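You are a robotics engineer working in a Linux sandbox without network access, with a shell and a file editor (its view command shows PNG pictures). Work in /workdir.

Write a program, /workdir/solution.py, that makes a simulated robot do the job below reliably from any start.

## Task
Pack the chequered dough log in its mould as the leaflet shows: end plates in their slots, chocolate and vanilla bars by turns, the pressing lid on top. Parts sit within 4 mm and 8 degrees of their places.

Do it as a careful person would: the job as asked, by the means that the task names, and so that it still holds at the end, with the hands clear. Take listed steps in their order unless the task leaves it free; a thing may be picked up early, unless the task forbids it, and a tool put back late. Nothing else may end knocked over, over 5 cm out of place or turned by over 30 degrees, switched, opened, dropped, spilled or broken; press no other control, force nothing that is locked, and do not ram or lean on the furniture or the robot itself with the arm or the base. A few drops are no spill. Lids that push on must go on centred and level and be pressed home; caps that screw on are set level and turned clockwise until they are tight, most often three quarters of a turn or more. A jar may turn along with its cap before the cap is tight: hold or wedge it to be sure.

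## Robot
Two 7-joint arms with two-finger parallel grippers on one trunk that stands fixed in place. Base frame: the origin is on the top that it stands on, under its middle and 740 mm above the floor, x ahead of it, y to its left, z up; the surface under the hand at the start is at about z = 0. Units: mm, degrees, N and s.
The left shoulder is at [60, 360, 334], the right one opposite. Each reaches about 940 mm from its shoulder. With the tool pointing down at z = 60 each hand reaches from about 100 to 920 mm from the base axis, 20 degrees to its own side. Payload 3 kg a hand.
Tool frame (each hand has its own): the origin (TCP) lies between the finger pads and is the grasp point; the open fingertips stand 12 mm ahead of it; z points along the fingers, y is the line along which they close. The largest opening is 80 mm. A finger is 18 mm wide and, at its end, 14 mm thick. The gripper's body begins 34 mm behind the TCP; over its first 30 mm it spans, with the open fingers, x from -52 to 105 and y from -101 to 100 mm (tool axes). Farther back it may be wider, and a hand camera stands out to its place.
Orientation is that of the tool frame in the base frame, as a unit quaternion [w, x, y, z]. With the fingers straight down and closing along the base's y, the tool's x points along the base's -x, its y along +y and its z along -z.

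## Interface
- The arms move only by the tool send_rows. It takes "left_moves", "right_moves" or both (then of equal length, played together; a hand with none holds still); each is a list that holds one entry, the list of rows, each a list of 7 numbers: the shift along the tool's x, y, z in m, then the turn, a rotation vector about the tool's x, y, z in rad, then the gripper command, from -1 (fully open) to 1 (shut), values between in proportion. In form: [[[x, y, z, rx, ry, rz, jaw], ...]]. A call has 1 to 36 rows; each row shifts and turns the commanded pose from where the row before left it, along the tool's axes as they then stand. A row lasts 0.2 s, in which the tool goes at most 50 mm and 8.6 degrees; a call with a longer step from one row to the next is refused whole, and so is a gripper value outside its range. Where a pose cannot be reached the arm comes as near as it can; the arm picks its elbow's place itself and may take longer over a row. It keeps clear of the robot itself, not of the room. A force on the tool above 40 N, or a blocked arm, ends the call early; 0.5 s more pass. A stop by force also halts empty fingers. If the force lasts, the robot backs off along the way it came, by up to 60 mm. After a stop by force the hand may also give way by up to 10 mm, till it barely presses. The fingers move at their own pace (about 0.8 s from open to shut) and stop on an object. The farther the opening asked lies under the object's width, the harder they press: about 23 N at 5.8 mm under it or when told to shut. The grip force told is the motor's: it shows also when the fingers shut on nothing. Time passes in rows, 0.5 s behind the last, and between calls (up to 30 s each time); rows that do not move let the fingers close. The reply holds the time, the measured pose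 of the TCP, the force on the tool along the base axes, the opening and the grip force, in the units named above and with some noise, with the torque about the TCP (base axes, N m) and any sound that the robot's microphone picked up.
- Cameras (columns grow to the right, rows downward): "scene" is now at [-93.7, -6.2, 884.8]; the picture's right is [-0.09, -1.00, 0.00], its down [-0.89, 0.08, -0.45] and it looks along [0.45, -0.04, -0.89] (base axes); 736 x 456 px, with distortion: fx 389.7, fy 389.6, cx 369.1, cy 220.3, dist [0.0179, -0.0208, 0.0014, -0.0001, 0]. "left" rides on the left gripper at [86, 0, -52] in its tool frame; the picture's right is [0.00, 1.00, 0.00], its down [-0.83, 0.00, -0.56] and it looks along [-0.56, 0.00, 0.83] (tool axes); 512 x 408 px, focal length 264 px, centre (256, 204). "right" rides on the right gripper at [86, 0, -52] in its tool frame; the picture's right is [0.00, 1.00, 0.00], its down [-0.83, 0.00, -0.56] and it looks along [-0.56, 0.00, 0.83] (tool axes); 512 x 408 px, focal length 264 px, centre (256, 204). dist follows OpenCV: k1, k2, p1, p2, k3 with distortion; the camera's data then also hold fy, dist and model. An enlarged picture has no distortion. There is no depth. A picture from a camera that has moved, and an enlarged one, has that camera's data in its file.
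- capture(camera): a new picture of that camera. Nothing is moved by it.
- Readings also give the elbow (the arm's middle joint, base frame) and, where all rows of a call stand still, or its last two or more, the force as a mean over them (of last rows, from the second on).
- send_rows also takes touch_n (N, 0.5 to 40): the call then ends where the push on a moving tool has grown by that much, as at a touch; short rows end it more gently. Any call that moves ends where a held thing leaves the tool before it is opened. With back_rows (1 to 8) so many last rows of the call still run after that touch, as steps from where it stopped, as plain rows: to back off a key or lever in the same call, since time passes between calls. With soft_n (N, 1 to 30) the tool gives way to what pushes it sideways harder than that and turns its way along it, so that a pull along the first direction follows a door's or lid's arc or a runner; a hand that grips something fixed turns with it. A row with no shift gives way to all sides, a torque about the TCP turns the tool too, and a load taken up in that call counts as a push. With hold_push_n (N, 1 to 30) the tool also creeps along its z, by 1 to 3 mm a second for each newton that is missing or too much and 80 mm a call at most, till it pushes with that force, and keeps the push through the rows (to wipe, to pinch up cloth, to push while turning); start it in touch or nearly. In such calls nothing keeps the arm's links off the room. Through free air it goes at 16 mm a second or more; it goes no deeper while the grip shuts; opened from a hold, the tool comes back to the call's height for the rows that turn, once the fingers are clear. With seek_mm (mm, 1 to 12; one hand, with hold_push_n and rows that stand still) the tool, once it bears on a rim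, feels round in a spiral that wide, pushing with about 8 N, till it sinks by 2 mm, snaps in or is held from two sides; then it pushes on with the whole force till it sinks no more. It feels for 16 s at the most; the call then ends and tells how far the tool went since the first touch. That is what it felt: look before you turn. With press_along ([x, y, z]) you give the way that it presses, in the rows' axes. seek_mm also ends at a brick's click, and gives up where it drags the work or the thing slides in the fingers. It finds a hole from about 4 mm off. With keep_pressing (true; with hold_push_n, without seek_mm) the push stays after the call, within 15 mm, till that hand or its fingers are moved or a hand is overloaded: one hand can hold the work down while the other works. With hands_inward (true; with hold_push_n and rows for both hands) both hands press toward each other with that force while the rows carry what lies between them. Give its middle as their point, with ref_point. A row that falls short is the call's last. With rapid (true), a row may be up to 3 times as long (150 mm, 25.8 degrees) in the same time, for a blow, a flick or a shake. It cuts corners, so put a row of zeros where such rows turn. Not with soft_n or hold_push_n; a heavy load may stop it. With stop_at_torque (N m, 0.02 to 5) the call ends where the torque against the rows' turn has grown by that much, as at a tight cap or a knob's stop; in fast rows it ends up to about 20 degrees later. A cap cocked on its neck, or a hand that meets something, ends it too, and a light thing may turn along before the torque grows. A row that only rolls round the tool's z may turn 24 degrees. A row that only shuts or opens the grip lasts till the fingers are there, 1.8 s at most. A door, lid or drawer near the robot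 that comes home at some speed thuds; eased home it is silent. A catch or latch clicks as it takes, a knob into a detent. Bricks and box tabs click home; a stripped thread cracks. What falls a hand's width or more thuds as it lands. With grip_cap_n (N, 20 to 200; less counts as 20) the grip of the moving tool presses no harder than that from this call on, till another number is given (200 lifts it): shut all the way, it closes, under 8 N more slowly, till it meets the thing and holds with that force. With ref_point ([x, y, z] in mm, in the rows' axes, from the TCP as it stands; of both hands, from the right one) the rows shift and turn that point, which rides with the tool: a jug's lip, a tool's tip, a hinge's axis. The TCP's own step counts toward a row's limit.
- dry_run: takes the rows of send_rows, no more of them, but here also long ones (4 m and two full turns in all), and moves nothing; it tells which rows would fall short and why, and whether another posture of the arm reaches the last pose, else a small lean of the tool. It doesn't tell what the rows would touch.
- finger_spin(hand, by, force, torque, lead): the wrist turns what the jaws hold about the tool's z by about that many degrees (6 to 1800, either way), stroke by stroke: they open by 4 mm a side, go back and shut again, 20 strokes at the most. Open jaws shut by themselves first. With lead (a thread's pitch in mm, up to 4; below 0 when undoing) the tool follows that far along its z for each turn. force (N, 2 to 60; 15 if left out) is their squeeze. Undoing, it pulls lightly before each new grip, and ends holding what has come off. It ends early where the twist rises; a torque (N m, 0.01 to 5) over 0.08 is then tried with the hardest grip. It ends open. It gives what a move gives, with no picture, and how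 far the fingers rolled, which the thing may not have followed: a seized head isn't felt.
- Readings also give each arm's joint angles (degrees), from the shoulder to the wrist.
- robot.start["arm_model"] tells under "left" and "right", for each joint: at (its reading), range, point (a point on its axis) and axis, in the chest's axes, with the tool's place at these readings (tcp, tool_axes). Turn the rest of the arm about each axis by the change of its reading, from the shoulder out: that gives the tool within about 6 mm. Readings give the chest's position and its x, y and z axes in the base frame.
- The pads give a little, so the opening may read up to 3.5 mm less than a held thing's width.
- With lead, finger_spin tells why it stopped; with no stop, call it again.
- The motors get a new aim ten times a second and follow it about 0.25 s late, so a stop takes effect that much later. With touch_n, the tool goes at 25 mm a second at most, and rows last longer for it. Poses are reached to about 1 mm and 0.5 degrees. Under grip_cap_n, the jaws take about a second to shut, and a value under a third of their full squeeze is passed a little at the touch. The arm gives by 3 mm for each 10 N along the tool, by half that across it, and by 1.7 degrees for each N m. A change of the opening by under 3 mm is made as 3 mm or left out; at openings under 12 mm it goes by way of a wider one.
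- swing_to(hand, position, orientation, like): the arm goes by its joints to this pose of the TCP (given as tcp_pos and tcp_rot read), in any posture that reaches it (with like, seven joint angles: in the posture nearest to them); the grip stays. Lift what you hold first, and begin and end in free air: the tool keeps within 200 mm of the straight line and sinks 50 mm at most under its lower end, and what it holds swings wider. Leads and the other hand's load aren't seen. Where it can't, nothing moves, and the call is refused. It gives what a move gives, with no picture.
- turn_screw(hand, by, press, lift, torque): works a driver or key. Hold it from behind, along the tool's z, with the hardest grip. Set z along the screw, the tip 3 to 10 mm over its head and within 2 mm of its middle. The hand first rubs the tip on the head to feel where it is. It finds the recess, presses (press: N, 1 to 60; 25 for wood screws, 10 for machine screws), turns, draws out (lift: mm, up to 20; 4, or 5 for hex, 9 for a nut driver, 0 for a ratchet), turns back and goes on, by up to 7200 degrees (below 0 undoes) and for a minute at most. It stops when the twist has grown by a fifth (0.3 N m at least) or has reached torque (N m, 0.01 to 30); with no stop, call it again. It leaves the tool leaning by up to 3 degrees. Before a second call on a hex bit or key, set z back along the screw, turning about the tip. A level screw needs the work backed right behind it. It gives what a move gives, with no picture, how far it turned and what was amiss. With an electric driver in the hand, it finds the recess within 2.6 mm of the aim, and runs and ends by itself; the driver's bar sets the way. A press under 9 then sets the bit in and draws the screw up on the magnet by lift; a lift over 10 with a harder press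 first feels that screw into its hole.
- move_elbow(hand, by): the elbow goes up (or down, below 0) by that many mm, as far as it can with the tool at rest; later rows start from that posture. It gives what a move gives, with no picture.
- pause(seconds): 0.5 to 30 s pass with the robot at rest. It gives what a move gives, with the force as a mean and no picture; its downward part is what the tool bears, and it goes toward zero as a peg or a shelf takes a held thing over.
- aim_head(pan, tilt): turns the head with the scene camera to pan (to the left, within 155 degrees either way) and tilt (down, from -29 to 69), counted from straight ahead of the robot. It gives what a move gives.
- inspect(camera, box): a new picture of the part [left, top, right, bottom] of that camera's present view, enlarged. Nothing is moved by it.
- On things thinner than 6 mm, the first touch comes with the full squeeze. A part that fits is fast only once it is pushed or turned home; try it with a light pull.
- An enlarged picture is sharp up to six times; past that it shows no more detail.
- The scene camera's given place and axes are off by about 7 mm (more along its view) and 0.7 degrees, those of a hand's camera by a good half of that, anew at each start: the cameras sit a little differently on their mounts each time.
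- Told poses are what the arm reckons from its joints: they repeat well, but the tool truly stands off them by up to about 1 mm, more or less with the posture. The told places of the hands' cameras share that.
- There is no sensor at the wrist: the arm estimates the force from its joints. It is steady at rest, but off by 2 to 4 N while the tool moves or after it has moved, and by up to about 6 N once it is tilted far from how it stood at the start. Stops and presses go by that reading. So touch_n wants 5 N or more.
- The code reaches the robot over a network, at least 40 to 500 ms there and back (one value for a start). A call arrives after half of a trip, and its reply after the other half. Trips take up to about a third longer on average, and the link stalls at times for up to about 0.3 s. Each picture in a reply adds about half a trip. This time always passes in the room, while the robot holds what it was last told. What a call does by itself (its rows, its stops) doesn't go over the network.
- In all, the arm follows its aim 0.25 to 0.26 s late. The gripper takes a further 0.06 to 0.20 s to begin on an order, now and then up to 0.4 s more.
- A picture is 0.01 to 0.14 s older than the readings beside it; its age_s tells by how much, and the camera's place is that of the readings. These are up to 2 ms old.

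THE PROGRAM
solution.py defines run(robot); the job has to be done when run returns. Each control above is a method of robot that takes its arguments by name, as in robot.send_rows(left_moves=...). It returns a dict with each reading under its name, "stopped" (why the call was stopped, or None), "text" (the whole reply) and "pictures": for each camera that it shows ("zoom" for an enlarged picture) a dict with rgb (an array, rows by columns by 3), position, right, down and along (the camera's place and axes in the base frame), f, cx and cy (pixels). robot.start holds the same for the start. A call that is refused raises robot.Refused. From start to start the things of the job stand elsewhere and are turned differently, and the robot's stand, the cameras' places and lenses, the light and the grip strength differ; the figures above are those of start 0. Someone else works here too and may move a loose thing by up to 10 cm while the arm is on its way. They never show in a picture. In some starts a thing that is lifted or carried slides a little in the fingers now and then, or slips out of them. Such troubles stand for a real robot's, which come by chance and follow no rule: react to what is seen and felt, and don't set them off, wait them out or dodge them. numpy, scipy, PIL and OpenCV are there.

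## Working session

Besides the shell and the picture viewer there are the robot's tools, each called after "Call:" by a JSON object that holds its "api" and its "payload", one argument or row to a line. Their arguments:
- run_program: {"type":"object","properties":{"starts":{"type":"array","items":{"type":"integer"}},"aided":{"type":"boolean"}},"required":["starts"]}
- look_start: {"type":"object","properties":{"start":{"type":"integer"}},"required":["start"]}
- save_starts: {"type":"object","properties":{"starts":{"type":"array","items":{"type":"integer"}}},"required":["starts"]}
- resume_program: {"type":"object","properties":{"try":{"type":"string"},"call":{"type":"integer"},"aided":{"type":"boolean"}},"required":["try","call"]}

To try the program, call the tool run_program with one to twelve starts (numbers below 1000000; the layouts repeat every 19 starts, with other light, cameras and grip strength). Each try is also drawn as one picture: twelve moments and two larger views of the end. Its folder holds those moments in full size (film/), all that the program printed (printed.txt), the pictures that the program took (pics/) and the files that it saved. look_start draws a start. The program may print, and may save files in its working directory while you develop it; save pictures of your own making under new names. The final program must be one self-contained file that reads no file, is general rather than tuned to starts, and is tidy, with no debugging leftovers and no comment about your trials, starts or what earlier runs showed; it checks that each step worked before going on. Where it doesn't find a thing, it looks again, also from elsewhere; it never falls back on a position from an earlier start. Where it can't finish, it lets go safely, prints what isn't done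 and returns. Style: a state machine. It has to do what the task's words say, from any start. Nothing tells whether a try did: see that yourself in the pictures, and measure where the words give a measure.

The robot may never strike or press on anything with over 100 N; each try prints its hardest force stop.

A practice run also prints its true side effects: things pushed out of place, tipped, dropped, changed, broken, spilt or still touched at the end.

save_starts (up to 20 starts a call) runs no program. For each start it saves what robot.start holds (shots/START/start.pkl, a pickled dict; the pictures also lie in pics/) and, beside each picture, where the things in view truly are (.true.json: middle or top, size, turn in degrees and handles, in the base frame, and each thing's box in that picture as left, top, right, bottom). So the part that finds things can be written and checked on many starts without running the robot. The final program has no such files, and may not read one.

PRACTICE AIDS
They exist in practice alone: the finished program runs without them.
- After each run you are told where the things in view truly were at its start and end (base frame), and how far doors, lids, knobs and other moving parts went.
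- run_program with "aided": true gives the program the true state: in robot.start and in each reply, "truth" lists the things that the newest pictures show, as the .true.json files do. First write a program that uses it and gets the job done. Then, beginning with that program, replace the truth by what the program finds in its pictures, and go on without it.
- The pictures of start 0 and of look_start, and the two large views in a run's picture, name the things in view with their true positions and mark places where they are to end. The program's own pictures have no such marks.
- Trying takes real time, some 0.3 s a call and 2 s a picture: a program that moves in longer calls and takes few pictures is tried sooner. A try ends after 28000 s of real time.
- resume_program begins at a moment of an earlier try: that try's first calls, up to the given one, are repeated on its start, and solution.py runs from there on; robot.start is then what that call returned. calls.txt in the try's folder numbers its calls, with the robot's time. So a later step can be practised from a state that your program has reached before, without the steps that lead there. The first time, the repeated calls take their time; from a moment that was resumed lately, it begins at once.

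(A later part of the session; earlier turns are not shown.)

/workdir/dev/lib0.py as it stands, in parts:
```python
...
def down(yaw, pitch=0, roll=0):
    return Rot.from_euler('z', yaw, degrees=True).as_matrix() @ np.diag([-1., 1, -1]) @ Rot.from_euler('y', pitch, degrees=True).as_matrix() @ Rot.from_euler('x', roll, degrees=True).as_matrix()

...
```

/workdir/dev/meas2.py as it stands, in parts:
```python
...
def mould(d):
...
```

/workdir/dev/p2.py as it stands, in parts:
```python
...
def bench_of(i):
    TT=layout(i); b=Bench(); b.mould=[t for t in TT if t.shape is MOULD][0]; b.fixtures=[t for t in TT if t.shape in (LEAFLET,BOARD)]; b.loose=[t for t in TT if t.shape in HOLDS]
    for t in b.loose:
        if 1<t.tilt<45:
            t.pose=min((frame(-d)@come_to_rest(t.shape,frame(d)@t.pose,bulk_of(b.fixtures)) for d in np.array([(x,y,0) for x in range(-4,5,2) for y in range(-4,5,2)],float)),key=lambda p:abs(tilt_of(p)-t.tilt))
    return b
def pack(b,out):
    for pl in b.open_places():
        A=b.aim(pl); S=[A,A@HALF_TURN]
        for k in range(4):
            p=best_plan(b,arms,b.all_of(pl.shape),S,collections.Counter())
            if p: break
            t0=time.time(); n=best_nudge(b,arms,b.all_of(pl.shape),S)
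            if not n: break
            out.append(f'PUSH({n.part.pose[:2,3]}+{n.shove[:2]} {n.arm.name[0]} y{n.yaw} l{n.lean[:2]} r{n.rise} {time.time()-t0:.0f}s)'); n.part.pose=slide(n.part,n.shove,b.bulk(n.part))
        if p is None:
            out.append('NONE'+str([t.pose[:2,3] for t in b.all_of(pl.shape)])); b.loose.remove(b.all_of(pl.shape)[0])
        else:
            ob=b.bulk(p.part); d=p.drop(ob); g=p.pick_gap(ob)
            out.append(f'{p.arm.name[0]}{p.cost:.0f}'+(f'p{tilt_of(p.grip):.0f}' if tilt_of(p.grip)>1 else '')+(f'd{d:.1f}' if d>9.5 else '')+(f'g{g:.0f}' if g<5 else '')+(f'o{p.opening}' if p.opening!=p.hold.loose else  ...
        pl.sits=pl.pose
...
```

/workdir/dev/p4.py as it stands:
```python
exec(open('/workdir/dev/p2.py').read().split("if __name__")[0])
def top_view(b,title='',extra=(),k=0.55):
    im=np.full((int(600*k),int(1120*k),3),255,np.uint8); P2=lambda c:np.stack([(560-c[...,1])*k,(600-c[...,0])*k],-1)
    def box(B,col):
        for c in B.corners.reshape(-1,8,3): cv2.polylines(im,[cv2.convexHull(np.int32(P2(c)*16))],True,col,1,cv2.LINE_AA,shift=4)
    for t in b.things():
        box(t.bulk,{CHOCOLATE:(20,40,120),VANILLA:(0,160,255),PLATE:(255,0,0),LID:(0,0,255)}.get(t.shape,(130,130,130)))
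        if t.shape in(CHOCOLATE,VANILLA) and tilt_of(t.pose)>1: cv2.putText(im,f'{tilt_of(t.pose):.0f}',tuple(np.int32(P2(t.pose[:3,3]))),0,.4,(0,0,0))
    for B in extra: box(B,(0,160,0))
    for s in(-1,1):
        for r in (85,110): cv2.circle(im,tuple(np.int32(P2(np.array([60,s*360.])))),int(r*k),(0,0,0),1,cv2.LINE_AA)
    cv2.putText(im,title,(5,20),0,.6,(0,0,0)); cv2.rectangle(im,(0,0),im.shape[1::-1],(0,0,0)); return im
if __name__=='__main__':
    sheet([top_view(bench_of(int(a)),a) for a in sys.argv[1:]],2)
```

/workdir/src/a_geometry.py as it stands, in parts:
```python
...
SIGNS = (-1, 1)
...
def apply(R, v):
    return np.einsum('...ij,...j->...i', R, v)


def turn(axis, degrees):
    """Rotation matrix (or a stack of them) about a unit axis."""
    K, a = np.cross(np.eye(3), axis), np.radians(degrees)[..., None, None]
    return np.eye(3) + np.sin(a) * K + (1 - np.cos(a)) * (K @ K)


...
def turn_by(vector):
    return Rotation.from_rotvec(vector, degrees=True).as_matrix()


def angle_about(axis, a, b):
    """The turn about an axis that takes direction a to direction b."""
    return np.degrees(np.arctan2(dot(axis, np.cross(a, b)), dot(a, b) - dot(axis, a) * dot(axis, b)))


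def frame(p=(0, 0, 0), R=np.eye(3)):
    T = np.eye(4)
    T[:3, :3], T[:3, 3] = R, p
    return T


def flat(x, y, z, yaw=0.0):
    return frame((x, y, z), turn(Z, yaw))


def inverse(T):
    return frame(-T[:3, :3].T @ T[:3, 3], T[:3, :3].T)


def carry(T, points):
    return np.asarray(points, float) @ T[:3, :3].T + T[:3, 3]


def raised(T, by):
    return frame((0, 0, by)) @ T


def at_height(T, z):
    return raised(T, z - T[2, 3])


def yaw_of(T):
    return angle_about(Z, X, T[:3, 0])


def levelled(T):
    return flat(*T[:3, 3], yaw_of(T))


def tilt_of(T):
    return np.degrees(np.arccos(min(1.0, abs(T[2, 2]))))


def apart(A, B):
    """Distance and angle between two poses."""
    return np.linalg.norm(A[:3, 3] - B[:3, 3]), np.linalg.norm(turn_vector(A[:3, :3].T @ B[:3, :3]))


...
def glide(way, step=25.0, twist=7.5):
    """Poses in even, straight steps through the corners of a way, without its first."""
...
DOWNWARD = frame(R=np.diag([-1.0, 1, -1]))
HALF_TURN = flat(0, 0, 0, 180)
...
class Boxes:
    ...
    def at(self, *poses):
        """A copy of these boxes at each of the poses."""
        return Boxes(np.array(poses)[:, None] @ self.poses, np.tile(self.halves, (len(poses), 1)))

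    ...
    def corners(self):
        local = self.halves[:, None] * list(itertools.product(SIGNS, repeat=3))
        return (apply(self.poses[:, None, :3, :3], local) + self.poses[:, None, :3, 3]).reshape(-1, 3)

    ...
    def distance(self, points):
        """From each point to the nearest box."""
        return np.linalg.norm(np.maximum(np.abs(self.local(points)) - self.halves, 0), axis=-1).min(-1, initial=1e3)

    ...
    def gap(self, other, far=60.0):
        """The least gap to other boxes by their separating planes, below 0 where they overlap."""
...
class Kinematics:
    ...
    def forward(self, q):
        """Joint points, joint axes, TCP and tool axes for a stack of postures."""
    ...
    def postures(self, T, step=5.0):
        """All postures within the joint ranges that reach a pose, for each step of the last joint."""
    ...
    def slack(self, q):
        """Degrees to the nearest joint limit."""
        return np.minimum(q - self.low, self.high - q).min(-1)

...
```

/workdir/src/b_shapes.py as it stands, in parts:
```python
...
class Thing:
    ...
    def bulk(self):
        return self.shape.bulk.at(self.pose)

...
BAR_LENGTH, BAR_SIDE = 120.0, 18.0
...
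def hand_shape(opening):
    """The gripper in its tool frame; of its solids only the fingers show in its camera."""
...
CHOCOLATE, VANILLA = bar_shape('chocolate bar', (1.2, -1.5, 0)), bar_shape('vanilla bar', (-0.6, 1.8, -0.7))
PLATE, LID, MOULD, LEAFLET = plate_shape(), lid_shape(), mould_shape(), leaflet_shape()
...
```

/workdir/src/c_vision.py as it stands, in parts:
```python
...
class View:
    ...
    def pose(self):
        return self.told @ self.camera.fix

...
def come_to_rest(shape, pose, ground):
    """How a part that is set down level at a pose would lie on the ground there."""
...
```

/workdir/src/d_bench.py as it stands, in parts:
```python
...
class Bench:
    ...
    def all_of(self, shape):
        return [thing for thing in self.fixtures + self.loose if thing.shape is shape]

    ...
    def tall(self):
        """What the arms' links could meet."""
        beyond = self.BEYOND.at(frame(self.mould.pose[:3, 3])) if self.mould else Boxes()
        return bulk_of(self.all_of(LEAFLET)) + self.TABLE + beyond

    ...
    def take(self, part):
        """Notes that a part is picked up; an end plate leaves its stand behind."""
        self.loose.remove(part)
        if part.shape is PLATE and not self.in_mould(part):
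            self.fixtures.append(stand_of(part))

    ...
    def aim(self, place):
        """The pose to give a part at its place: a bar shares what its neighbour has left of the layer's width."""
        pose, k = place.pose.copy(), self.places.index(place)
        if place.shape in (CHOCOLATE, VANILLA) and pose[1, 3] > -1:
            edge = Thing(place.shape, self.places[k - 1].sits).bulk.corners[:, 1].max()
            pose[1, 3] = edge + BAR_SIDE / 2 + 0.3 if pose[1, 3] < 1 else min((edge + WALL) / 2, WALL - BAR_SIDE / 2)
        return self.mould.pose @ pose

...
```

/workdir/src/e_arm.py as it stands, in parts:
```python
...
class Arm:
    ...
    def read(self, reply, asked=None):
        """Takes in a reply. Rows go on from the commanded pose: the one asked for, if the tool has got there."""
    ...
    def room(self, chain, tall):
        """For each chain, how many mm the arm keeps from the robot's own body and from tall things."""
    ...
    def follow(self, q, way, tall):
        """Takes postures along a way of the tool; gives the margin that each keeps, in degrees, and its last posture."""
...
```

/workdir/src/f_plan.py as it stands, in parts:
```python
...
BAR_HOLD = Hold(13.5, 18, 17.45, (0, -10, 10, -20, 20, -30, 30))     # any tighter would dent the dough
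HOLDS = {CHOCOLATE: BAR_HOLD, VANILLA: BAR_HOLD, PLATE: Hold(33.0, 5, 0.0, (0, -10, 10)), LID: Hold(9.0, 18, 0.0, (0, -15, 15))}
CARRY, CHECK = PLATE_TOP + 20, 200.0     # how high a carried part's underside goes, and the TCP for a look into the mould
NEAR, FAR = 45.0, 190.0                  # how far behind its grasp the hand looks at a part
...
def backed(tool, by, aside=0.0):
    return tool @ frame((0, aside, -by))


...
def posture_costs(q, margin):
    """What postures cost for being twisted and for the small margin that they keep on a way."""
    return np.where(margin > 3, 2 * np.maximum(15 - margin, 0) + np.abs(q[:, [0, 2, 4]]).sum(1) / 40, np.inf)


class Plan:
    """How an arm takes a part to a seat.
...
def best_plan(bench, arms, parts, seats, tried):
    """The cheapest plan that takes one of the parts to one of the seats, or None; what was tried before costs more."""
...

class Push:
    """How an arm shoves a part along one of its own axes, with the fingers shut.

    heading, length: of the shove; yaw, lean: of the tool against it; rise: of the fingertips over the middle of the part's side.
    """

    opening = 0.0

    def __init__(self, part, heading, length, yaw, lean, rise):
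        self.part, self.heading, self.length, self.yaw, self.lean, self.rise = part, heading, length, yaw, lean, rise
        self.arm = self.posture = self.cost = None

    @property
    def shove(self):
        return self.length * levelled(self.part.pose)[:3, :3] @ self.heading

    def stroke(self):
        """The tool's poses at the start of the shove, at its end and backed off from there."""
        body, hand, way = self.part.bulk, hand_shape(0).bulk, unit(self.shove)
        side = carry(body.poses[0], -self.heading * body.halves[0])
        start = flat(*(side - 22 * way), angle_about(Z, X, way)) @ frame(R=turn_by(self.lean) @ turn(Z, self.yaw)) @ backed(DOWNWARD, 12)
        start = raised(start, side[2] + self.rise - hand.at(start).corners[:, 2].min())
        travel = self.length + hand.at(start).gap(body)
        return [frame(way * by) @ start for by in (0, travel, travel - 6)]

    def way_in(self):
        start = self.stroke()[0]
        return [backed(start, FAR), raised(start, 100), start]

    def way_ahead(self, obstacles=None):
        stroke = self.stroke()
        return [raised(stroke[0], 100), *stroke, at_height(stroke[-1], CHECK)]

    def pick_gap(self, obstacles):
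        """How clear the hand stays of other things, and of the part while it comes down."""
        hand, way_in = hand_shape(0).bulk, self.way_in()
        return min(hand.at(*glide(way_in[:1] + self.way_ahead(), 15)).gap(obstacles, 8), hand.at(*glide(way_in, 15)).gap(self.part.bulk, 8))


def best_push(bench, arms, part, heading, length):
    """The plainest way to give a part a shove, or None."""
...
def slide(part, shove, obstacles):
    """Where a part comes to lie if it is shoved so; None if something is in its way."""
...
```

View /workdir/dev/a.png

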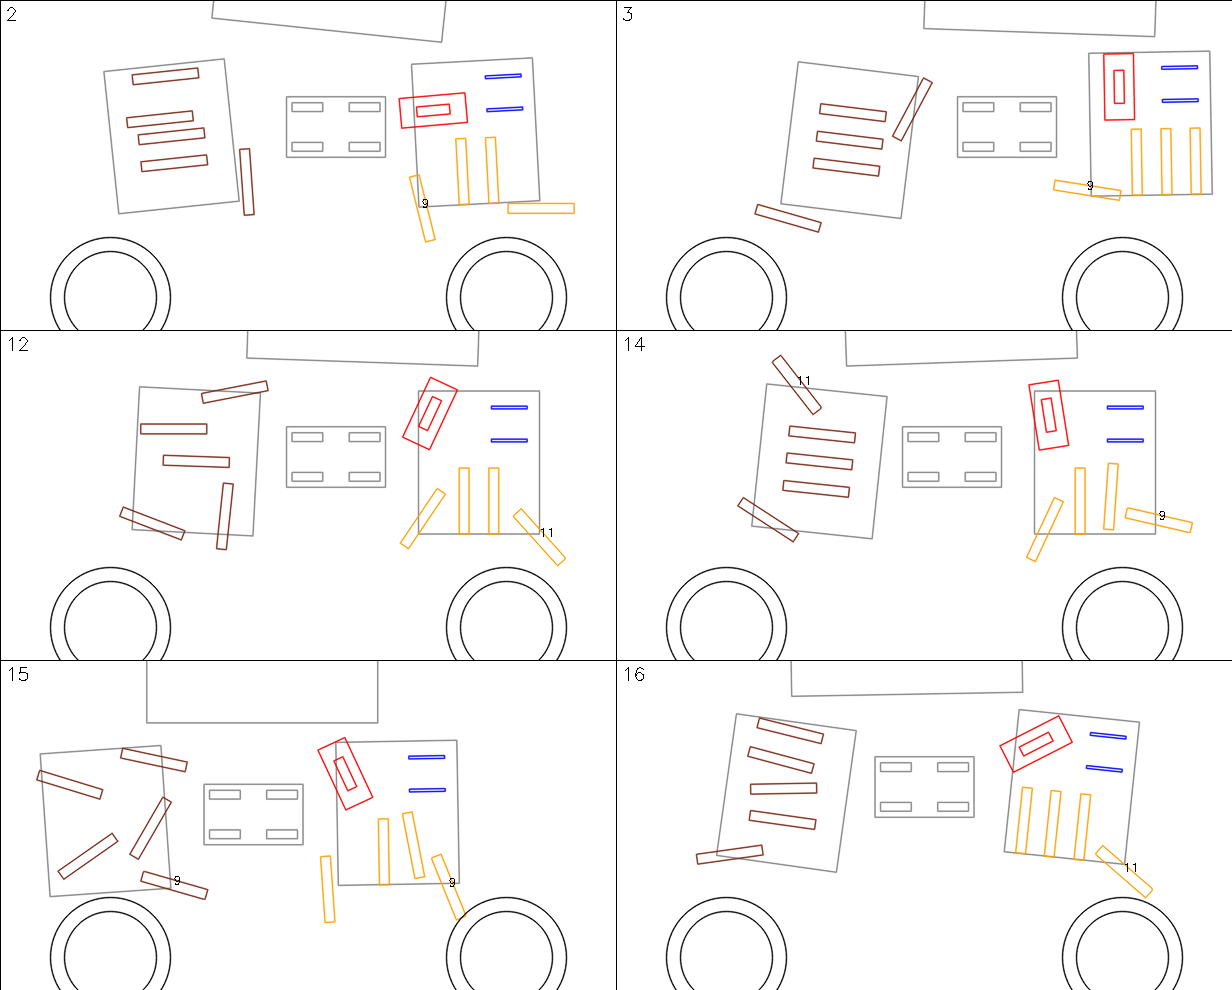

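```bash
cd /workdir && export OMP_NUM_THREADS=1 OPENBLAS_NUM_THREADS=1 && cat > dev/p5.py <<'EOF'
exec(open('/workdir/dev/p4.py').read().split("if __name__")[0])
CASES={2:(222,-423),3:(204,248),12:(224,-420),15:(244,401),16:(216,-363),14:(255,-420)}
def case(i):
    b=bench_of(i); part=min(b.loose,key=lambda t:np.linalg.norm(t.pose[:2,3]-CASES[i]))
    for t in list(b.loose):
        if t is not part and t.shape is not LID: b.take(t)
    k=9 if part.shape is VANILLA else 10
    for pl in b.places[:k]: pl.sits=pl.pose
    A=b.aim(b.places[k]); return b,part,[A,A@HALF_TURN]
if __name__=='__main__':
  for i in map(int,sys.argv[1:]):
    b,part,S=case(i); print('layout',i,part.pose[:3,3],round(yaw_of(part.pose)),round(tilt_of(part.pose)))
    for heading in (X,-X,Y,-Y):
        for length in (40,70,100,150):
            start=part.pose; sh=length*levelled(start)[:3,:3]@heading
            end=slide(part,sh,b.bulk(part)); push=best_push(b,arms,part,heading,length); plan=None
            if end is not None:
                part.pose=end; plan=best_plan(b,arms,[part],S,collections.Counter()); part.pose=start
            print('  ',sh[:2],'slide',None if end is None else (end[:3,3],round(tilt_of(end))),'push',push and (push.arm.name,round(push.cost),push.yaw,push.lean),'plan',plan and (plan.arm.name,round(plan.cost)),flush=True)
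EOF
(python dev/p5.py 2 3 12 > /tmp/a.txt & python dev/p5.py 15 16 14 > /tmp/b.txt; wait); cat /tmp/a.txt /tmp/b.txt | sed 's/array//g;s/  */ /g'
```

```text
Traceback (most recent call last):
Traceback (most recent call last):
  File "/workdir/dev/p5.py", line 1, in <module>
    exec(open('/workdir/dev/p4.py').read().split("if __name__")[0])
    ~~~~^^^^^^^^^^^^^^^^^^^^^^^^^^^^^^^^^^^^^^^^^^^^^^^^^^^^^^^^^^^
  File "<string>", line 1
    exec(open('/workdir/dev/p2.py').read().split("
                                                 ^
SyntaxError: unterminated string literal (detected at line 1)
  File "/workdir/dev/p5.py", line 1, in <module>
    exec(open('/workdir/dev/p4.py').read().split("if __name__")[0])
    ~~~~^^^^^^^^^^^^^^^^^^^^^^^^^^^^^^^^^^^^^^^^^^^^^^^^^^^^^^^^^^^
  File "<string>", line 1
    exec(open('/workdir/dev/p2.py').read().split("
                                                 ^
SyntaxError: unterminated string literal (detected at line 1)
```

```bash
cd /workdir && export OMP_NUM_THREADS=1 OPENBLAS_NUM_THREADS=1 && cat >> dev/common.py <<'EOF'

def use(name): exec(open(f'/workdir/dev/{name}.py').read().split('\nif __name__')[0],globals())
EOF
sed -i "1s|.*|exec(open('/workdir/dev/common.py').read()); use('p2')|" dev/p4.py; sed -i "1s|.*|exec(open('/workdir/dev/common.py').read()); use('p4')|" dev/p5.py
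(python dev/p5.py 2 3 12 > /tmp/a.txt & python dev/p5.py 15 16 14 > /tmp/b.txt; wait); cat /tmp/a.txt /tmp/b.txt | sed 's/array//g;s/  */ /g'
```

```text
layout 2 [ 222. -423. 9.] -90 0
 [ 0. -40.] slide (([ 222., -463., 9.]), 0) push ('left', 22, -90, ([-25., -0., -0.])) plan None
 [ 0. -70.] slide (([ 222., -493., 9.]), 0) push ('left', 30, -90, ([-12., -0., -0.])) plan None
 [ 0. -100.] slide (([ 222., -523., 9.]), 0) push None plan None
 [ 0. -150.] slide None push None plan None
 [-0. 40.] slide None push None plan None
 [-0. 70.] slide None push None plan None
 [ -0. 100.] slide None push None plan None
 [ -0. 150.] slide None push None plan None
 [40. 0.] slide None push None plan None
 [70. 0.] slide None push None plan None
 [100. 0.] slide None push None plan None
 [150. 0.] slide None push None plan None
 [-40. -0.] slide (([ 182., -423., 9.]), 0) push None plan None
 [-70. -0.] slide (([ 152., -423., 9.]), 0) push None plan None
 [-100. -0.] slide (([ 122., -423., 9.]), 0) push None plan None
 [-150. -0.] slide (([ 72., -423., 9.]), 0) push None plan None
layout 3 [204. 248. 9.] -106 0
 [-11. -38.] slide (([193., 210., 9.]), 0) push None plan ('right', 47)
 [-19. -67.] slide (([185., 181., 9.]), 0) push None plan ('right', 23)
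 [-28. -96.] slide (([176., 152., 9.]), 0) push None plan ('right', 11)
 [ -41. -144.] slide (([163., 104., 9.]), 0) push None plan ('right', 10)
 [11. 38.] slide (([215., 286., 9.]), 0) push ('right', 11, 90, ([12., 0., 0.])) plan None
 [19. 67.] slide (([223., 315., 9.]), 0) push ('right', 11, 90, ([12., 0., 0.])) plan None
 [28. 96.] slide None push ('right', 12, 90, ([12., 0., 0.])) plan None
 [ 41. 144.] slide None push None plan None
 [ 38. -11.] slide None push None plan None
 [ 67. -19.] slide None push None plan None
 [ 96. -28.] slide None push None plan None
 [144. -41.] slide None push None plan None
 [-38. 11.] slide (([166., 259., 9.]), 0) push ('right', 22, 0, ([ -0., -25., -0.])) plan None
 [-67. 19.] slide (([137., 267., 9.]), 0) push ('right', 43, 0, ([ -0., -25., -0.])) plan None
 [-96. 28.] slide (([108., 276., 9.]), 0) push None plan None
 [-144. 41.] slide (([ 60., 289., 9.]), 0) push None plan None
layout 12 [ 224. -420. 19.] -138 11
 [-30. -27.] slide (([ 194., -447., 15.]), 5) push ('left', 12, -90, ([0., 0., 0.])) plan None
 [-52. -47.] slide (([ 172., -467., 9.]), 0) push ('left', 16, -90, ([ -0., -25., -0.])) plan None
 [-74. -67.] slide (([ 150., -487., 9.]), 0) push ('left', 32, -90, ([ -0., -25., -0.])) plan None
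 [-111. -100.] slide (([ 113., -520., 9.]), 0) push None plan None
 [30. 27.] slide (([ 254., -393., 19.]), 0) push None plan ('left', 33)
 [52. 47.] slide (([ 276., -373., 19.]), 0) push None plan ('left', 16)
 [74. 67.] slide (([ 298., -353., 19.]), 0) push None plan ('left', 15)
 [111. 100.] slide (([ 335., -320., 19.]), 0) push None plan ('left', 15)
 [ 27. -30.] slide (([ 251., -450., 15.]), 8) push None plan ('right', 55)
 [ 47. -52.] slide (([ 271., -472., 9.]), 0) push None plan ('right', 51)
 [ 67. -74.] slide (([ 291., -494., 9.]), 0) push None plan ('right', 44)
 [ 100. -111.] slide (([ 324., -531., 9.]), 0) push None plan None
 [-27. 30.] slide (([ 197., -390., 15.]), 7) push ('left', 29, 0, ([25., 0., 0.])) plan None
 [-47. 52.] slide (([ 177., -368., 9.]), 0) push None plan None
 [-67. 74.] slide (([ 157., -346., 9.]), 0) push None plan None
 [-100. 111.] slide (([ 124., -309., 9.]), 0) push None plan None
layout 15 [244. 401. 19.] -55 0
 [ 23. -33.] slide (([267., 368., 19.]), 0) push None plan ('right', 32)
 [ 40. -57.] slide (([284., 344., 19.]), 0) push None plan ('right', 15)
 [ 57. -82.] slide (([301., 319., 19.]), 0) push None plan ('right', 14)
 [ 86. -123.] slide (([330., 278., 19.]), 0) push None plan ('right', 21)
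 [-23. 33.] slide (([221., 434., 19.]), 0) push ('right', 6, 90, ([0., 0., 0.])) plan None
 [-40. 57.] slide (([204., 458., 19.]), 0) push ('right', 10, 90, ([ -0., -12., -0.])) plan None
 [-57. 82.] slide (([187., 483., 17.]), 9) push ('right', 20, 90, ([ -0., -25., -0.])) plan None
 [-86. 123.] slide (([158., 524., 9.]), 0) push ('right', 39, 90, ([ -0., -25., -0.])) plan None
 [33. 23.] slide (([277., 424., 19.]), 0) push None plan ('right', 37)
 [57. 40.] slide (([301., 441., 19.]), 0) push None plan ('right', 37)
 [82. 57.] slide (([326., 458., 19.]), 0) push None plan ('left', 38)
 [123. 86.] slide (([367., 487., 18.]), 10) push None plan ('left', 27)
 [-33. -23.] slide (([211., 378., 19.]), 0) push ('right', 21, 0, ([-25., -0., -0.])) plan None
 [-57. -40.] slide (([187., 361., 19.]), 0) push None plan None
 [-82. -57.] slide (([162., 344., 16.]), 10) push None plan None
 [-123. -86.] slide (([121., 315., 9.]), 0) push None plan None
layout 16 [ 216. -363. 17.] 49 11
 [26. 30.] slide (([ 242., -333., 19.]), 0) push None plan ('left', 22)
 [46. 53.] slide (([ 262., -310., 19.]), 0) push None plan ('left', 14)
 [66. 75.] slide (([ 282., -288., 19.]), 0) push None plan ('left', 13)
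 [ 98. 113.] slide (([ 314., -250., 19.]), 0) push None plan ('left', 13)
 [-26. -30.] slide (([ 190., -393., 16.]), 34) push ('left', 18, 0, ([ -0., -12., -0.])) plan None
 [-46. -53.] slide (([ 170., -416., 9.]), 0) push ('left', 33, -90, ([-12., -0., -0.])) plan None
 [-66. -75.] slide (([ 150., -438., 9.]), 0) push None plan None
 [ -98. -113.] slide (([ 118., -476., 9.]), 0) push None plan None
 [-30. 26.] slide (([ 186., -337., 9.]), 0) push None plan None
 [-53. 46.] slide (([ 163., -317., 9.]), 0) push None plan None
 [-75. 66.] slide (([ 141., -297., 9.]), 0) push None plan None
 [-113. 98.] slide (([ 103., -265., 9.]), 0) push None plan None
 [ 30. -26.] slide (([ 246., -389., 16.]), 7) push None plan ('left', 55)
 [ 53. -46.] slide (([ 269., -409., 15.]), 6) push None plan ('left', 38)
 [ 75. -66.] slide (([ 291., -429., 9.]), 0) push None plan ('left', 29)
 [113. -98.] slide (([ 329., -461., 9.]), 0) push None plan ('right', 38)
layout 14 [ 255. -426. 18.] -103 9
 [ -9. -39.] slide (([ 246., -465., 15.]), 5) push ('left', 6, -90, ([0., 0., 0.])) plan None
 [-16. -68.] slide (([ 239., -494., 9.]), 0) push ('left', 6, -90, ([0., 0., 0.])) plan None
 [-22. -97.] slide (([ 233., -523., 9.]), 0) push ('left', 10, -90, ([ -0., -12., -0.])) plan None
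 [ -34. -146.] slide None push ('right', 42, 0, ([-25., -0., -0.])) plan None
 [ 9. 39.] slide (([ 264., -387., 19.]), 0) push None plan None
 [16. 68.] slide (([ 271., -358., 19.]), 0) push None plan None
 [22. 97.] slide (([ 277., -329., 19.]), 0) push None plan ('left', 35)
 [ 34. 146.] slide (([ 289., -280., 19.]), 0) push None plan ('left', 13)
 [39. -9.] slide (([ 294., -435., 17.]), 8) push None plan ('left', 43)
 [ 68. -16.] slide (([ 323., -442., 16.]), 7) push None plan ('left', 33)
 [ 97. -22.] slide (([ 352., -448., 16.]), 6) push None plan ('right', 32)
 [146. -34.] slide None push None plan None
 [-39. 9.] slide (([ 216., -417., 15.]), 16) push ('left', 27, 0, ([12., 0., 0.])) plan None
 [-68. 16.] slide (([ 187., -410., 9.]), 0) push None plan None
 [-97. 22.] slide (([ 158., -404., 9.]), 0) push None plan None
 [-146. 34.] slide (([ 109., -392., 9.]), 0) push None plan None
```

```bash
cd /workdir && export OMP_NUM_THREADS=1 OPENBLAS_NUM_THREADS=1 && cat dev/q1.py; cat > dev/p6.py <<'EOF'
exec(open('/workdir/dev/common.py').read()); use('p5')
for i in map(int,sys.argv[1:]):
    b,part,S=case(i); print('layout',i,part.pose[:3,3],round(yaw_of(part.pose)),round(tilt_of(part.pose))); ob=b.bulk(part)
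    for skew in (0,-30,30,-50,50):
      for s in (-48,-35,0,35,48) if skew==0 else (-30,0,30):
        out=[]
        for arm in arms:
          for yaw in (0,180):
            for pitch in (-45,-30,-15,0,15,30,45) if skew==0 else (-15,0,15):
                grip=frame((s,0,0))@flat(0,0,{0:13.5,15:13.5,30:13,45:11}[abs(pitch)],yaw+skew)@DOWNWARD@frame(R=turn(Y,pitch))
                p=Plan(arm,part,grip,(28+21*abs(np.sin(np.radians(skew))))/np.cos(np.radians(skew))//1-18,0)
                way=[backed(p.grasp,120),p.grasp]
                g=hand_shape(p.opening).bulk.at(*glide(way,25)).gap(ob,8)
                if g<1.5: continue
                q=arm.joints.postures(p.grasp,7)
                if not len(q): continue
                m=arm.follow(q,way[::-1],b.tall())[0].max()
                if m>3: out.append(f'{arm.name[0]}{yaw//180}p{pitch}:{m:.0f}')
        if out: print(f'  skew {skew} s {s}:',*out,flush=True)
EOF
(python dev/p6.py 2 3 12 > /tmp/a.txt & python dev/p6.py 15 16 14 > /tmp/b.txt; wait); cat /tmp/a.txt /tmp/b.txt | sed 's/array//g;s/  */ /g'
```

```text
import re
np.set_printoptions(precision=0, suppress=True, linewidth=200)
def run(robot):
    job = Job(robot); job.park(); out = []
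    L = job.arms[1]
    def probe(arm, start, goal):
        way = [between(start, goal, s) for s in np.arange(1, 35) / 34]
        rows = arm.rows([start] + way)
        t = robot.dry_run(**{f'{arm.name}_moves': [rows]})['text']
        m = re.search(r'\(row (\d+): ([^;]*)', t)
        if not m: return None, ''
        return ([start] + way)[max(int(m[1]) - 2, 0)], m[1] + ' ' + m[2][-12:]
    for yaw in (0, 45, 90, 135, 180, -45, -90, -135):
        try: job.stand(L, flat(330, -200, 330, yaw) @ DOWNWARD)
        except Setback: print('no', yaw); continue
        for z in (30, 130, 250):
            res = []
            for a in (0, 30, 60, 90):
                d = turn(Z, a) @ X
                P, why = probe(L, flat(*(np.array([60, -360, z]) + 300 * d), yaw) @ DOWNWARD, flat(*(np.array([60, -360, z]) + 96 * d), yaw) @ DOWNWARD)
                if P is not None:
                    gap = np.linalg.norm((carry(P, L.HAND_ENDS) - (60, -360, 0))[:, :2], axis=1).min()
                    res.append(f'{np.linalg.norm(P[:2, 3] - (60, -360)):.0f}/{gap:.0f} {why[:2] if "body" in why else why}')
            print(yaw, z, res)
layout 2 [ 222. -423. 9.] -90 0
 skew 0 s 35: r0p30:5
 skew 0 s 48: r0p30:5
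layout 3 [204. 248. 9.] -106 0
 skew 0 s 35: r0p15:5 r0p30:10 r1p-30:10 r1p-15:5 l0p30:5 l1p-30:4
 skew 0 s 48: r0p0:7 r0p15:11 r0p30:15 r0p45:14 r1p-30:15 r1p-15:11 r1p0:7 l0p30:7 l0p45:15 l1p-30:7
 skew 30 s -30: r0p15:5 r1p-15:5
 skew 50 s -30: r1p-15:14
layout 12 [ 224. -420. 19.] -138 11
 skew 0 s -48: r1p45:10 l0p-30:16 l0p-15:11 l1p15:11 l1p30:15 l1p45:20
 skew 0 s -35: r1p45:8 l0p-30:9 l0p-15:5 l1p15:5 l1p30:9 l1p45:14
 skew -30 s -30: l0p-15:12
 skew -30 s 0: l0p-15:4
 skew -50 s -30: l0p-15:13
layout 15 [244. 401. 19.] -55 0
 skew 0 s 35: r0p15:8 r0p30:13 r0p45:16 r1p-30:13 r1p-15:8 r1p0:4 l0p30:8 l0p45:16 l1p-30:6
 skew 0 s 48: r0p15:13 r0p30:18 r0p45:20 r1p-30:18 r1p-15:14 r1p0:10 l0p30:8 l0p45:19 l1p-30:7
 skew 30 s -30: r0p15:8 r1p-15:8
 skew 30 s 0: r0p15:6 r1p-15:20 r1p0:10
 skew 30 s 30: r0p15:7 r1p-15:28 r1p0:16
 skew 50 s 0: r1p-15:22 r1p0:10
 skew 50 s 30: r1p-15:29 r1p0:16
layout 16 [ 216. -363. 17.] 49 11
 skew 0 s 35: r0p45:8 l0p45:8 l1p-30:16 l1p-15:6
 skew 0 s 48: r0p45:12 l0p30:3 l0p45:13 l1p-30:22 l1p-15:11
 skew -30 s 30: l1p-15:6
 skew -50 s 30: l1p-15:6
layout 14 [ 255. -426. 18.] -103 9
 skew 0 s 35: r0p15:3 r0p30:6
 skew 0 s 48: r0p15:4
 skew -30 s -30: l0p-15:8 l1p15:8
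 skew 30 s 0: r0p15:3 r1p-15:4
 skew 30 s 30: r0p-15:6 r0p15:5 r1p15:7
 skew -50 s -30: r0p15:5
 skew -50 s 0: r0p15:4
 skew -50 s 30: r0p-15:3 r1p15:3
 skew 50 s -30: r0p15:4 l0p-15:8 l1p15:11
 skew 50 s 0: r0p15:6 r1p-15:5 l1p15:4
 skew 50 s 30: r0p15:7 r1p-15:6 r1p15:3
```

```bash
cd /workdir && export OMP_NUM_THREADS=1 OPENBLAS_NUM_THREADS=1 && cat > dev/p7.py <<'EOF'
exec(open('/workdir/dev/common.py').read()); use('p5')
def parts(self,chain,tall):
    points, _, tcp, tool = chain
    limbs = np.stack([points[:, 6], points[:, 5], (points[:, 5] + points[:, 3]) / 2, points[:, 3]], 1)
    balls = np.concatenate([limbs, tcp[:, None] + apply(tool[:, None], self.HAND_ENDS)], 1)
    R={'other':self.other_arm.distance(balls)-self.RADII,'tall':tall.distance(limbs)-60}
    for side in SIGNS:
        for height, radius in ((1, 85), (0.35, 110)):
            R[f'col{side}r{radius}']=np.linalg.norm(np.maximum(balls - self.shoulder*(1,side,height), (-1e4, -1e4, 0)), axis=-1) - radius-self.RADII
    return R
for i,s in ((2,48),(14,48),(14,-48)):
    b,part,S=case(i); print('layout',i,s,b.mould.pose[:2,3]); ob=b.bulk(part)
    for arm in arms:
      for yaw in (0,180):
        for pitch in (-45,-30,-15,0,15,30,45):
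            grip=frame((s,0,0))@flat(0,0,{0:13.5,15:13.5,30:13,45:11}[abs(pitch)],yaw)@DOWNWARD@frame(R=turn(Y,pitch))
            p=Plan(arm,part,grip,10,0); way=[backed(p.grasp,120),p.grasp]
            g=hand_shape(p.opening).bulk.at(*glide(way,25)).gap(ob,8)
            q=arm.joints.postures(p.grasp,3)
            if not len(q): continue
            ch=arm.joints.forward(q); m=np.minimum(arm.joints.slack(q),arm.room(ch,b.tall())/2); k=m.argmax()
            R=parts(arm,[c[k:k+1] for c in ch],b.tall()); w=min(R,key=lambda n:R[n].min())
            print(' ',arm.name,yaw,pitch,f'gap {g:.0f} margin {m[k]:.0f} follow {arm.follow(q,way[::-1],b.tall())[0].max():.0f} slack {arm.joints.slack(q[k]):.0f}',w,R[w].argmin(),round(R[w].min()),q[k])
EOF
python dev/p7.py | sed 's/  */ /g'
```

```text
layout 2 48 [370. -50.]
 right 0 -45 gap -21 margin -24 follow -24 slack 1 col1r110 7 -47 [-146. -19. 143. 173. -104. 35. -164.]
 right 0 -30 gap 0 margin -17 follow -17 slack 2 col1r110 7 -34 [-155. -15. 136. 172. -124. 22. -164.]
 right 0 -15 gap 8 margin -8 follow -8 slack 3 col1r110 7 -16 [ 116. -11. -160. 171. -129. 19. -185.]
 right 0 0 gap 8 margin 3 follow -0 slack 5 col1r110 5 5 [-159. -17. 152. 169. 118. 9. -35.]
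 right 0 15 gap 8 margin 7 follow -0 slack 8 col1r110 5 15 [ 102. -29. -144. 152. 156. -15. -110.]
 right 0 30 gap 6 margin 7 follow 6 slack 7 tall 0 19 [ 38. 34. -66. 167. 78. 59. -17.]
 right 0 45 gap -12 margin -4 follow -4 slack 10 tall 0 -7 [-83. 19. 27. 164. 26. 40. 10.]
 right 180 -45 gap -56 margin -4 follow -4 slack 10 tall 0 -7 [ -83. 19. 27. 164. 26. 40. -170.]
 right 180 -30 gap -26 margin 7 follow 6 slack 7 tall 0 19 [ 38. 34. -66. 167. 78. 59. -197.]
 right 180 -15 gap -2 margin 7 follow -0 slack 8 col1r110 4 15 [ 143. -26. 156. 160. -119. -20. -32.]
 right 180 0 gap 8 margin 3 follow -0 slack 5 col1r110 4 5 [ 100. -16. -159. 168. -121. 7. -29.]
 right 180 15 gap 8 margin -8 follow -8 slack 3 col1r110 6 -16 [ 116. -11. -160. 171. -129. 19. -5.]
 right 180 30 gap 6 margin -17 follow -17 slack 2 col1r110 6 -34 [-155. -15. 135. 172. -124. 22. 16.]
 right 180 45 gap 4 margin -24 follow -24 slack 1 col1r110 6 -47 [-146. -19. 143. 173. -104. 35. 16.]
 left 0 -45 gap -21 margin -24 follow -24 slack 25 col-1r110 7 -47 [ 73. 74. 14. 64. 28. -1. -47.]
 left 0 -30 gap 0 margin -17 follow -17 slack 26 col-1r110 7 -34 [ 85. 73. -9. 57. 32. 22. -32.]
 left 180 30 gap 6 margin -17 follow -17 slack 3 col-1r110 6 -34 [ 80. 72. -2. 59. 19. 20. -206.]
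 left 180 45 gap 4 margin -24 follow -24 slack 3 col-1r110 6 -47 [ 68. 75. 17. 66. 2. -2. -206.]
layout 14 48 [370. -50.]
 right 0 -45 gap -13 margin -7 follow -7 slack 3 col1r110 7 -14 [ 126. -14. -146. 171. -97. 44. -182.]
 right 0 -30 gap 8 margin -4 follow -4 slack 6 col1r110 7 -9 [-156. -18. 128. 168. -106. 8. -179.]
 right 0 -15 gap 8 margin 1 follow 1 slack 5 col1r110 7 2 [ 156. -14. 159. 166. -111. 2. -191.]
 right 0 0 gap 8 margin 4 follow -0 slack 6 col1r110 5 9 [ 148. -22. 158. 159. -119. -15. -191.]
 right 0 15 gap 8 margin 7 follow 5 slack 9 col1r110 5 15 [ 89. -40. -135. 146. 155. -23. -101.]
 right 0 30 gap -1 margin 1 follow 1 slack 7 tall 0 3 [-88. 16. 37. 167. 38. 32. 16.]
 right 0 45 gap -44 margin -11 follow -11 slack 14 tall 0 -21 [-85. 24. 26. 160. 33. 47. 13.]
 right 180 -45 gap -54 margin -11 follow -11 slack 14 tall 0 -21 [ -85. 24. 26. 160. 33. 47. -167.]
 right 180 -30 gap -42 margin 1 follow 1 slack 7 tall 0 3 [ -88. 16. 37. 167. 38. 32. -164.]
 right 180 -15 gap -20 margin 7 follow 5 slack 9 col1r110 4 15 [ 89. -40. -135. 146. 155. -23. 79.]
 right 180 0 gap -1 margin 4 follow -0 slack 6 col1r110 4 9 [ 148. -22. 158. 159. -119. -15. -11.]
 right 180 15 gap 8 margin 1 follow 1 slack 5 col1r110 6 2 [ 156. -14. 159. 166. -111. 2. -11.]
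 right 180 30 gap 8 margin -4 follow -4 slack 6 col1r110 6 -9 [-156. -18. 128. 168. -106. 8. 1.]
 right 180 45 gap 5 margin -7 follow -7 slack 3 col1r110 6 -14 [ 126. -14. -147. 171. -97. 44. -2.]
 left 0 -45 gap -13 margin -7 follow -7 slack 2 col-1r110 7 -14 [ 45. 97. 69. 50. -70. 34. -14.]
 left 180 45 gap 5 margin -7 follow -7 slack 2 col-1r110 6 -14 [ 45. 97. 69. 50. -70. 34. -194.]
layout 14 -48 [370. -50.]
 right 0 -45 gap 1 margin -3 follow -3 slack 3 col1r110 5 -6 [-132. -9. 143. 171. -58. 32. -191.]
 right 0 -30 gap 8 margin -5 follow -5 slack 0 col1r110 5 -10 [-123. -33. 134. 151. -164. -18. -80.]
 right 0 -15 gap 8 margin -6 follow -6 slack 10 col1r110 5 -13 [-153. -20. 145. 156. -154. -11. -110.]
 right 0 0 gap 8 margin -7 follow -7 slack 3 col1r110 5 -15 [-154. -27. 124. 171. -87. -30. -200.]
 right 0 15 gap 8 margin -8 follow -8 slack 4 col1r110 5 -16 [ 157. -26. 157. 165. -101. -29. -203.]
 right 0 30 gap 8 margin -8 follow -8 slack 2 col1r110 5 -17 [-162. -9. 141. 172. 79. 45. 4.]
 right 0 45 gap 8 margin -8 follow -8 slack 4 col1r110 5 -17 [-160. -26. 131. 165. 78. 72. -5.]
 right 180 -45 gap -21 margin -8 follow -8 slack 4 col1r110 4 -17 [-160. -26. 131. 165. 78. 71. -185.]
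 right 180 -30 gap 8 margin -8 follow -8 slack 2 col1r110 4 -17 [-162. -9. 142. 172. 79. 45. -176.]
 right 180 -15 gap 8 margin -8 follow -8 slack 4 col1r110 4 -16 [ 157. -26. 157. 165. -101. -29. -23.]
 right 180 0 gap 8 margin -7 follow -7 slack 3 col1r110 4 -15 [-154. -27. 124. 171. -87. -30. -20.]
 right 180 15 gap 8 margin -6 follow -6 slack 10 col1r110 4 -13 [-153. -20. 145. 157. -154. -11. 70.]
 right 180 30 gap 8 margin -5 follow -5 slack 0 col1r110 4 -10 [-123. -33. 134. 151. -164. -18. 100.]
 right 180 45 gap 8 margin -3 follow -3 slack 3 col1r110 4 -6 [-132. -9. 143. 171. -58. 32. -11.]
 left 0 -45 gap 1 margin -3 follow -3 slack 10 col-1r110 5 -6 [ 23. 89. 65. 83. -83. 29. 1.]
 left 0 -30 gap 8 margin -5 follow -5 slack 15 col-1r110 5 -10 [ 29. 84. 64. 77. -74. 45. -2.]
 left 0 -15 gap 8 margin -6 follow -6 slack 12 col-1r110 5 -13 [ 37. 87. 70. 64. -75. 68. -5.]
 left 0 0 gap 8 margin -7 follow -7 slack 19 col-1r110 5 -15 [ 68. 80. 21. 31. -23. 80. -23.]
 left 180 0 gap 8 margin -7 follow -7 slack 6 col-1r110 4 -15 [ 68. 81. 21. 31. -23. 80. -203.]
 left 180 15 gap 8 margin -6 follow -6 slack 12 col-1r110 4 -13 [ 37. 87. 70. 64. -75. 68. -185.]
 left 180 30 gap 8 margin -5 follow -5 slack 15 col-1r110 4 -10 [ 29. 84. 64. 77. -74. 45. -182.]
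 left 180 45 gap 8 margin -3 follow -3 slack 10 col-1r110 4 -6 [ 23. 89. 65. 83. -83. 29. -179.]
```

```bash
cd /workdir && export OMP_NUM_THREADS=1 OPENBLAS_NUM_THREADS=1 && cat dev/ed.py && python - <<'EOF'
s=open('src/f_plan.py').read()
i=s.index('class Push:')
s=s[:i]+'''class Push:
    """How an arm shoves a part along one of its own axes, with the fingers shut.

    heading, length: of the shove; yaw, lean: of the tool against it; rise: of the fingertips over the middle of the part's side.
    """

    opening = shut = 0.0

    def __init__(self, part, heading, length, yaw, lean, rise):
        self.part, self.heading, self.length, self.yaw, self.lean, self.rise = part, heading, length, yaw, lean, rise
        self.arm = self.posture = self.cost = None

    def track(self):
        """The part's poses on its way, as seen from above."""
        return [self.part.pose, frame(self.length * levelled(self.part.pose)[:3, :3] @ self.heading) @ self.part.pose]

    def stroke(self, obstacles=None):
        """The tool's poses from the start of the shove to its end, and backed off from there."""
        body, hand, way = self.part.bulk, hand_shape(0).bulk, levelled(self.part.pose)[:3, :3] @ self.heading
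        side = carry(body.poses[0], -self.heading * body.halves[0])
        start = flat(*(side - 22 * way), angle_about(Z, X, way)) @ frame(R=turn_by(self.lean) @ turn(Z, self.yaw)) @ backed(DOWNWARD, 12)
        start = raised(start, side[2] + self.rise - hand.at(start).corners[:, 2].min())
        travel = self.length + hand.at(start).gap(body)
        return [frame(way * by) @ start for by in (0, travel, travel - 6)]

    def way_in(self):
        start = self.stroke()[0]
        return [backed(start, FAR), raised(start, 70), start]

    def way_ahead(self, obstacles):
        stroke = self.stroke(obstacles)
        return [self.way_in()[1], *stroke, at_height(stroke[-1], CHECK)]

    def pick_gap(self, obstacles):
        """How clear the hand stays of other things, and of the part while it comes down."""
        hand, way_in = hand_shape(self.opening).bulk, self.way_in()
        way = way_in[:1] + self.way_ahead(obstacles)
        return min(hand.at(*glide(way, 15)).gap(obstacles, 8), hand.at(*glide(way_in, 15)).gap(self.part.bulk, 8))


class Drag(Push):
    """How an arm draws a bar out of a tight corner by one end, while the other end trails.

    swing: by which the bar first turns about its trailing end; length: by which it then goes along itself, toward heading.
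    """

    opening, shut = BAR_HOLD.loose, BAR_HOLD.shut

    def __init__(self, part, heading, length, swing, yaw=0, lean=0):
        super().__init__(part, heading, length, yaw, lean, 35.0)
        self.swing, self.grip = swing, frame(46 * heading) @ BAR_HOLD.grip(yaw, lean)

    def track(self):
        heel = frame(carry(self.part.pose, -BAR_LENGTH / 2 * self.heading))
        poses = [heel @ flat(0, 0, 0, yaw) @ inverse(heel) @ self.part.pose for yaw in np.linspace(0, self.swing, 4)]
        return poses + [frame(self.length * levelled(poses[-1])[:3, :3] @ self.heading) @ poses[-1]]

    def stroke(self, obstacles):
        """The tool's poses from the grasp to the release, and backed off from there."""
        *poses, end = self.track()
        release = raised(come_to_rest(self.part.shape, at_height(end, 25), obstacles) @ self.grip, 3)
        return [self.way_in()[-1], *[raised(T, self.rise) for T in (*poses @ self.grip, release)], release, backed(release, 25)]

    def way_in(self):
        near = backed(self.part.pose @ self.grip, NEAR)
        return [raised(near, 120), near, self.part.pose @ self.grip]


def best_manner(bench, arms, part, manners):
    """Of the ways to give a part one nudge, each with its toll, the cheapest that an arm can follow; or None."""
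    best, least, obstacles = None, np.inf, bench.bulk(part)
    for toll, nudge in manners:
        if toll + 6 < least and (gap := nudge.pick_gap(obstacles)) > 2.5:
            way = nudge.way_in()[:1] + nudge.way_ahead(obstacles)
            for arm in arms:
                q = arm.joints.postures(way[2], 5)
                margin, first = arm.follow(q, way[2::-1], bench.tall())
                margin = np.minimum(margin[margin > 3], arm.follow(q[margin > 3], way[2:], bench.tall())[0]), first[margin > 3]
                costs = posture_costs(*margin[::-1]) + toll + 2 * max(5 - gap, 0)
                if costs.min(initial=np.inf) < least:
                    best, least = nudge, costs.min()
                    nudge.arm, nudge.posture, nudge.cost = arm, margin[1][costs.argmin()], least
    return best


def pushes(part, heading, length):
    half = part.shape.bulk.halves[0, 2]
    leans = [0 * X] + [sign * by * axis for by in (12, 25) for axis in (X, Y) for sign in SIGNS]
    for lean, rise, yaw in itertools.product(leans, (5 - half, half - 4.5), (0, -90, 90)):
        yield np.abs(lean).max() / 2 + (rise + half) / 3, Push(part, heading, length, yaw, lean, rise)


def drags(part, heading, length, swing):
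    for lean, yaw in itertools.product(BAR_HOLD.pitches, (0, 180)):
        yield abs(lean) / 4, Drag(part, heading, length, swing, yaw, lean)


def slide(part, track, obstacles, lift):
    """Where a part comes to lie after a track; None if something that it cannot climb by lift is in its way."""
    pose = part.pose
    for ahead in glide(track, 10):
        pose = frame((*(ahead - pose)[:2, 3], 0)) @ frame(pose[:3, 3], turn(Z, yaw_of(ahead) - yaw_of(pose)) @ pose[:3, :3])
        if part.shape.bulk.at(raised(pose, lift)).gap(obstacles) < 0:
            return None
        pose = come_to_rest(part.shape, raised(pose, lift - 3), obstacles)
    return pose


def nudges(bench, arms, part):
    """For each push and drag that a part has room for: how cramped it would then lie, where, and the ways to go about it."""
    obstacles, hold = bench.bulk(part), HOLDS[part.shape]
    kinds = [(pushes, 3, choice) for choice in itertools.product((X, -X, Y, -Y), (40, 70, 100)) if part.shape is not PLATE]
    kinds += [(drags, 13, choice) for choice in itertools.product((X, -X), (0, 50, 100), (0, -30, 30, -55, 55)) if hold is BAR_HOLD]
    for manners, lift, choice in kinds:
        end = slide(part, next(manners(part, *choice))[1].track(), obstacles, lift)
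        if end is not None and max(apart(end, part.pose)) > 20:
            gap = max(hand_shape(hold.loose).bulk.at(end @ hold.grip(yaw, 0)).gap(obstacles, 8) for yaw in (0, 180))
            near = min(np.linalg.norm((end[:3, 3] - arm.shoulder)[:2]) for arm in arms)
            cramped = 3 * (8 - gap) + max(280 - near, 0) / 3 + apart(end, bench.mould.pose)[0] / 30
            yield cramped + tilt_of(end) / 2 + sum(apart(end, part.pose)) / 15, end, part, manners(part, *choice)


def best_nudge(bench, arms, parts, seats, least=np.inf):
    """The nudge after which one of the parts is easiest to take to a seat, or else lies most in the open; or None."""
    best, weighed = None, 0
    for cramped, end, part, manners in sorted((option for part in parts for option in nudges(bench, arms, part)), key=lambda o: o[0]):
        nudge = best_manner(bench, arms, part, manners) if weighed < 5 else None
        if nudge:
            start, part.pose = part.pose, end
            plan = best_plan(bench, arms, [part], seats, collections.Counter())
            part.pose, weighed = start, weighed + 1
            cost = (nudge.cost + cramped) / 3 + (plan.cost if plan else 200)
            if cost < least:
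                best, least = nudge, cost
    return best


def lane_push(bench, arms, part, place):
    """The shove that takes a bar which lies in the right layer over to its place, or None."""
    off = carry(inverse(part.pose), bench.aim(place)[:3, 3])
    if part.shape in (PLATE, LID) or abs(off[2]) > 4 or abs(off[1]) < 2.5:
        return None
    return best_manner(bench, arms, part, pushes(part, np.sign(off[1]) * Y, abs(off[1]) - 0.5))
'''
open('src/f_plan.py','w').write(s)
s=open('dev/p2.py').read()
s=s.replace('''            if p: break
            t0=time.time(); n=best_nudge(b,arms,b.all_of(pl.shape),S)''','''            if p and (p.cost<45 or k>1): break
            t0=time.time(); n=best_nudge(b,arms,b.all_of(pl.shape),S,p.cost if p else np.inf)''')
i=s.index("            out.append(f'PUSH"); j=s.index('\n',i)
s=s[:i]+'''            end=slide(n.part,n.track(),b.bulk(n.part),13 if isinstance(n,Drag) else 3)
            out.append(f'{type(n).__name__}({n.part.pose[:2,3]}>{end[:2,3]} {n.arm.name[0]}{n.cost:.0f} s{getattr(n,"swing","")} y{n.yaw} l{n.lean} was {p and round(p.cost)} {time.time()-t0:.0f}s)'); n.part.pose=end'''+s[j:]
open('dev/p2.py','w').write(s)
EOF
(python dev/p2.py 2 3 12 > /tmp/a.txt & python dev/p2.py 15 16 14 > /tmp/b.txt; wait); cat /tmp/a.txt /tmp/b.txt | sed 's/array//g;s/  */ /g'
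```

```text
def sub(f,a,b):
    f='/workdir/'+f; s=open(f).read(); assert s.count(a)==1,(f,s.count(a),a); open(f,'w').write(s.replace(a,b))
2 b2 28 r3 r14 l2 l14 r15 l11 Push([270. 112.]>[273. 72.] r10 s y0 l[0. 0. 0.] was None 5s) r9 l17p10d10.0 Push([384. 270.]>[394. 171.] r5 s y-90 l[0. 0. 0.] was None 6s) l3 Drag([ 222. -423.]>[ 252. -415.] r35 s30 y0 l30 was None 13s) l33 r17 r17
3 b2 10 r4 r15 l2 l23 r12 l29p10 r11 r32p10d10.0 l21g5o32 r32p30d11.5 Drag([204. 248.]>[259. 150.] r15 s30 y0 l30 was None 6s) r9 r8
12 b2 27 r3 r16 l5 l16 l7 l19 r11 l35g3o32 r10 Drag([ 224. -420.]>[ 298. -353.] l11 s0 y0 l-30 was None 13s) l15 Push([249. 284.]>[213. 191.] r6 s y-90 l[0. 0. 0.] was None 11s) r25p20d10.8 r2
15 b2 37 r10 r15 r10 l13 l28 l14 l39p10d10.0g3o32 l30p30d12.5 Drag([244. 401.]>[301. 319.] r9 s0 y180 l-20 was None 9s) r10 l34p10d10.0g2 Push([191. 244.]>[172. 177.] r16 s y-90 l[-25. -0. -0.] was None 18s) r36p20d10.8o32 Push([394. -67.]>[ 411. -103.] l16 s y0 l[ 0. 25. 0.] was None 3s) r3
16 b2 32 r3 r12 l8 l13 r14 l10 r15 l37g2o32 l37p20g2o32 Drag([ 216. -363.]>[ 282. -288.] l9 s0 y180 l-20 was None 20s) l13 Drag([247. 354.]>[337. 287.] r33 s30 y0 l-30 was None 8s) r14 r2
14 b2 22 r3 r16 l11 l20 r12 l13 r13 l16 l23g4o32 Drag([ 255. -426.]>[ 308. -412.] r31 s55 y0 l20 was None 10s) l22p10d10.0 Drag([256. 284.]>[333. 238.] r14 s-55 y180 l20 was None 8s) r13 r18p15
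```

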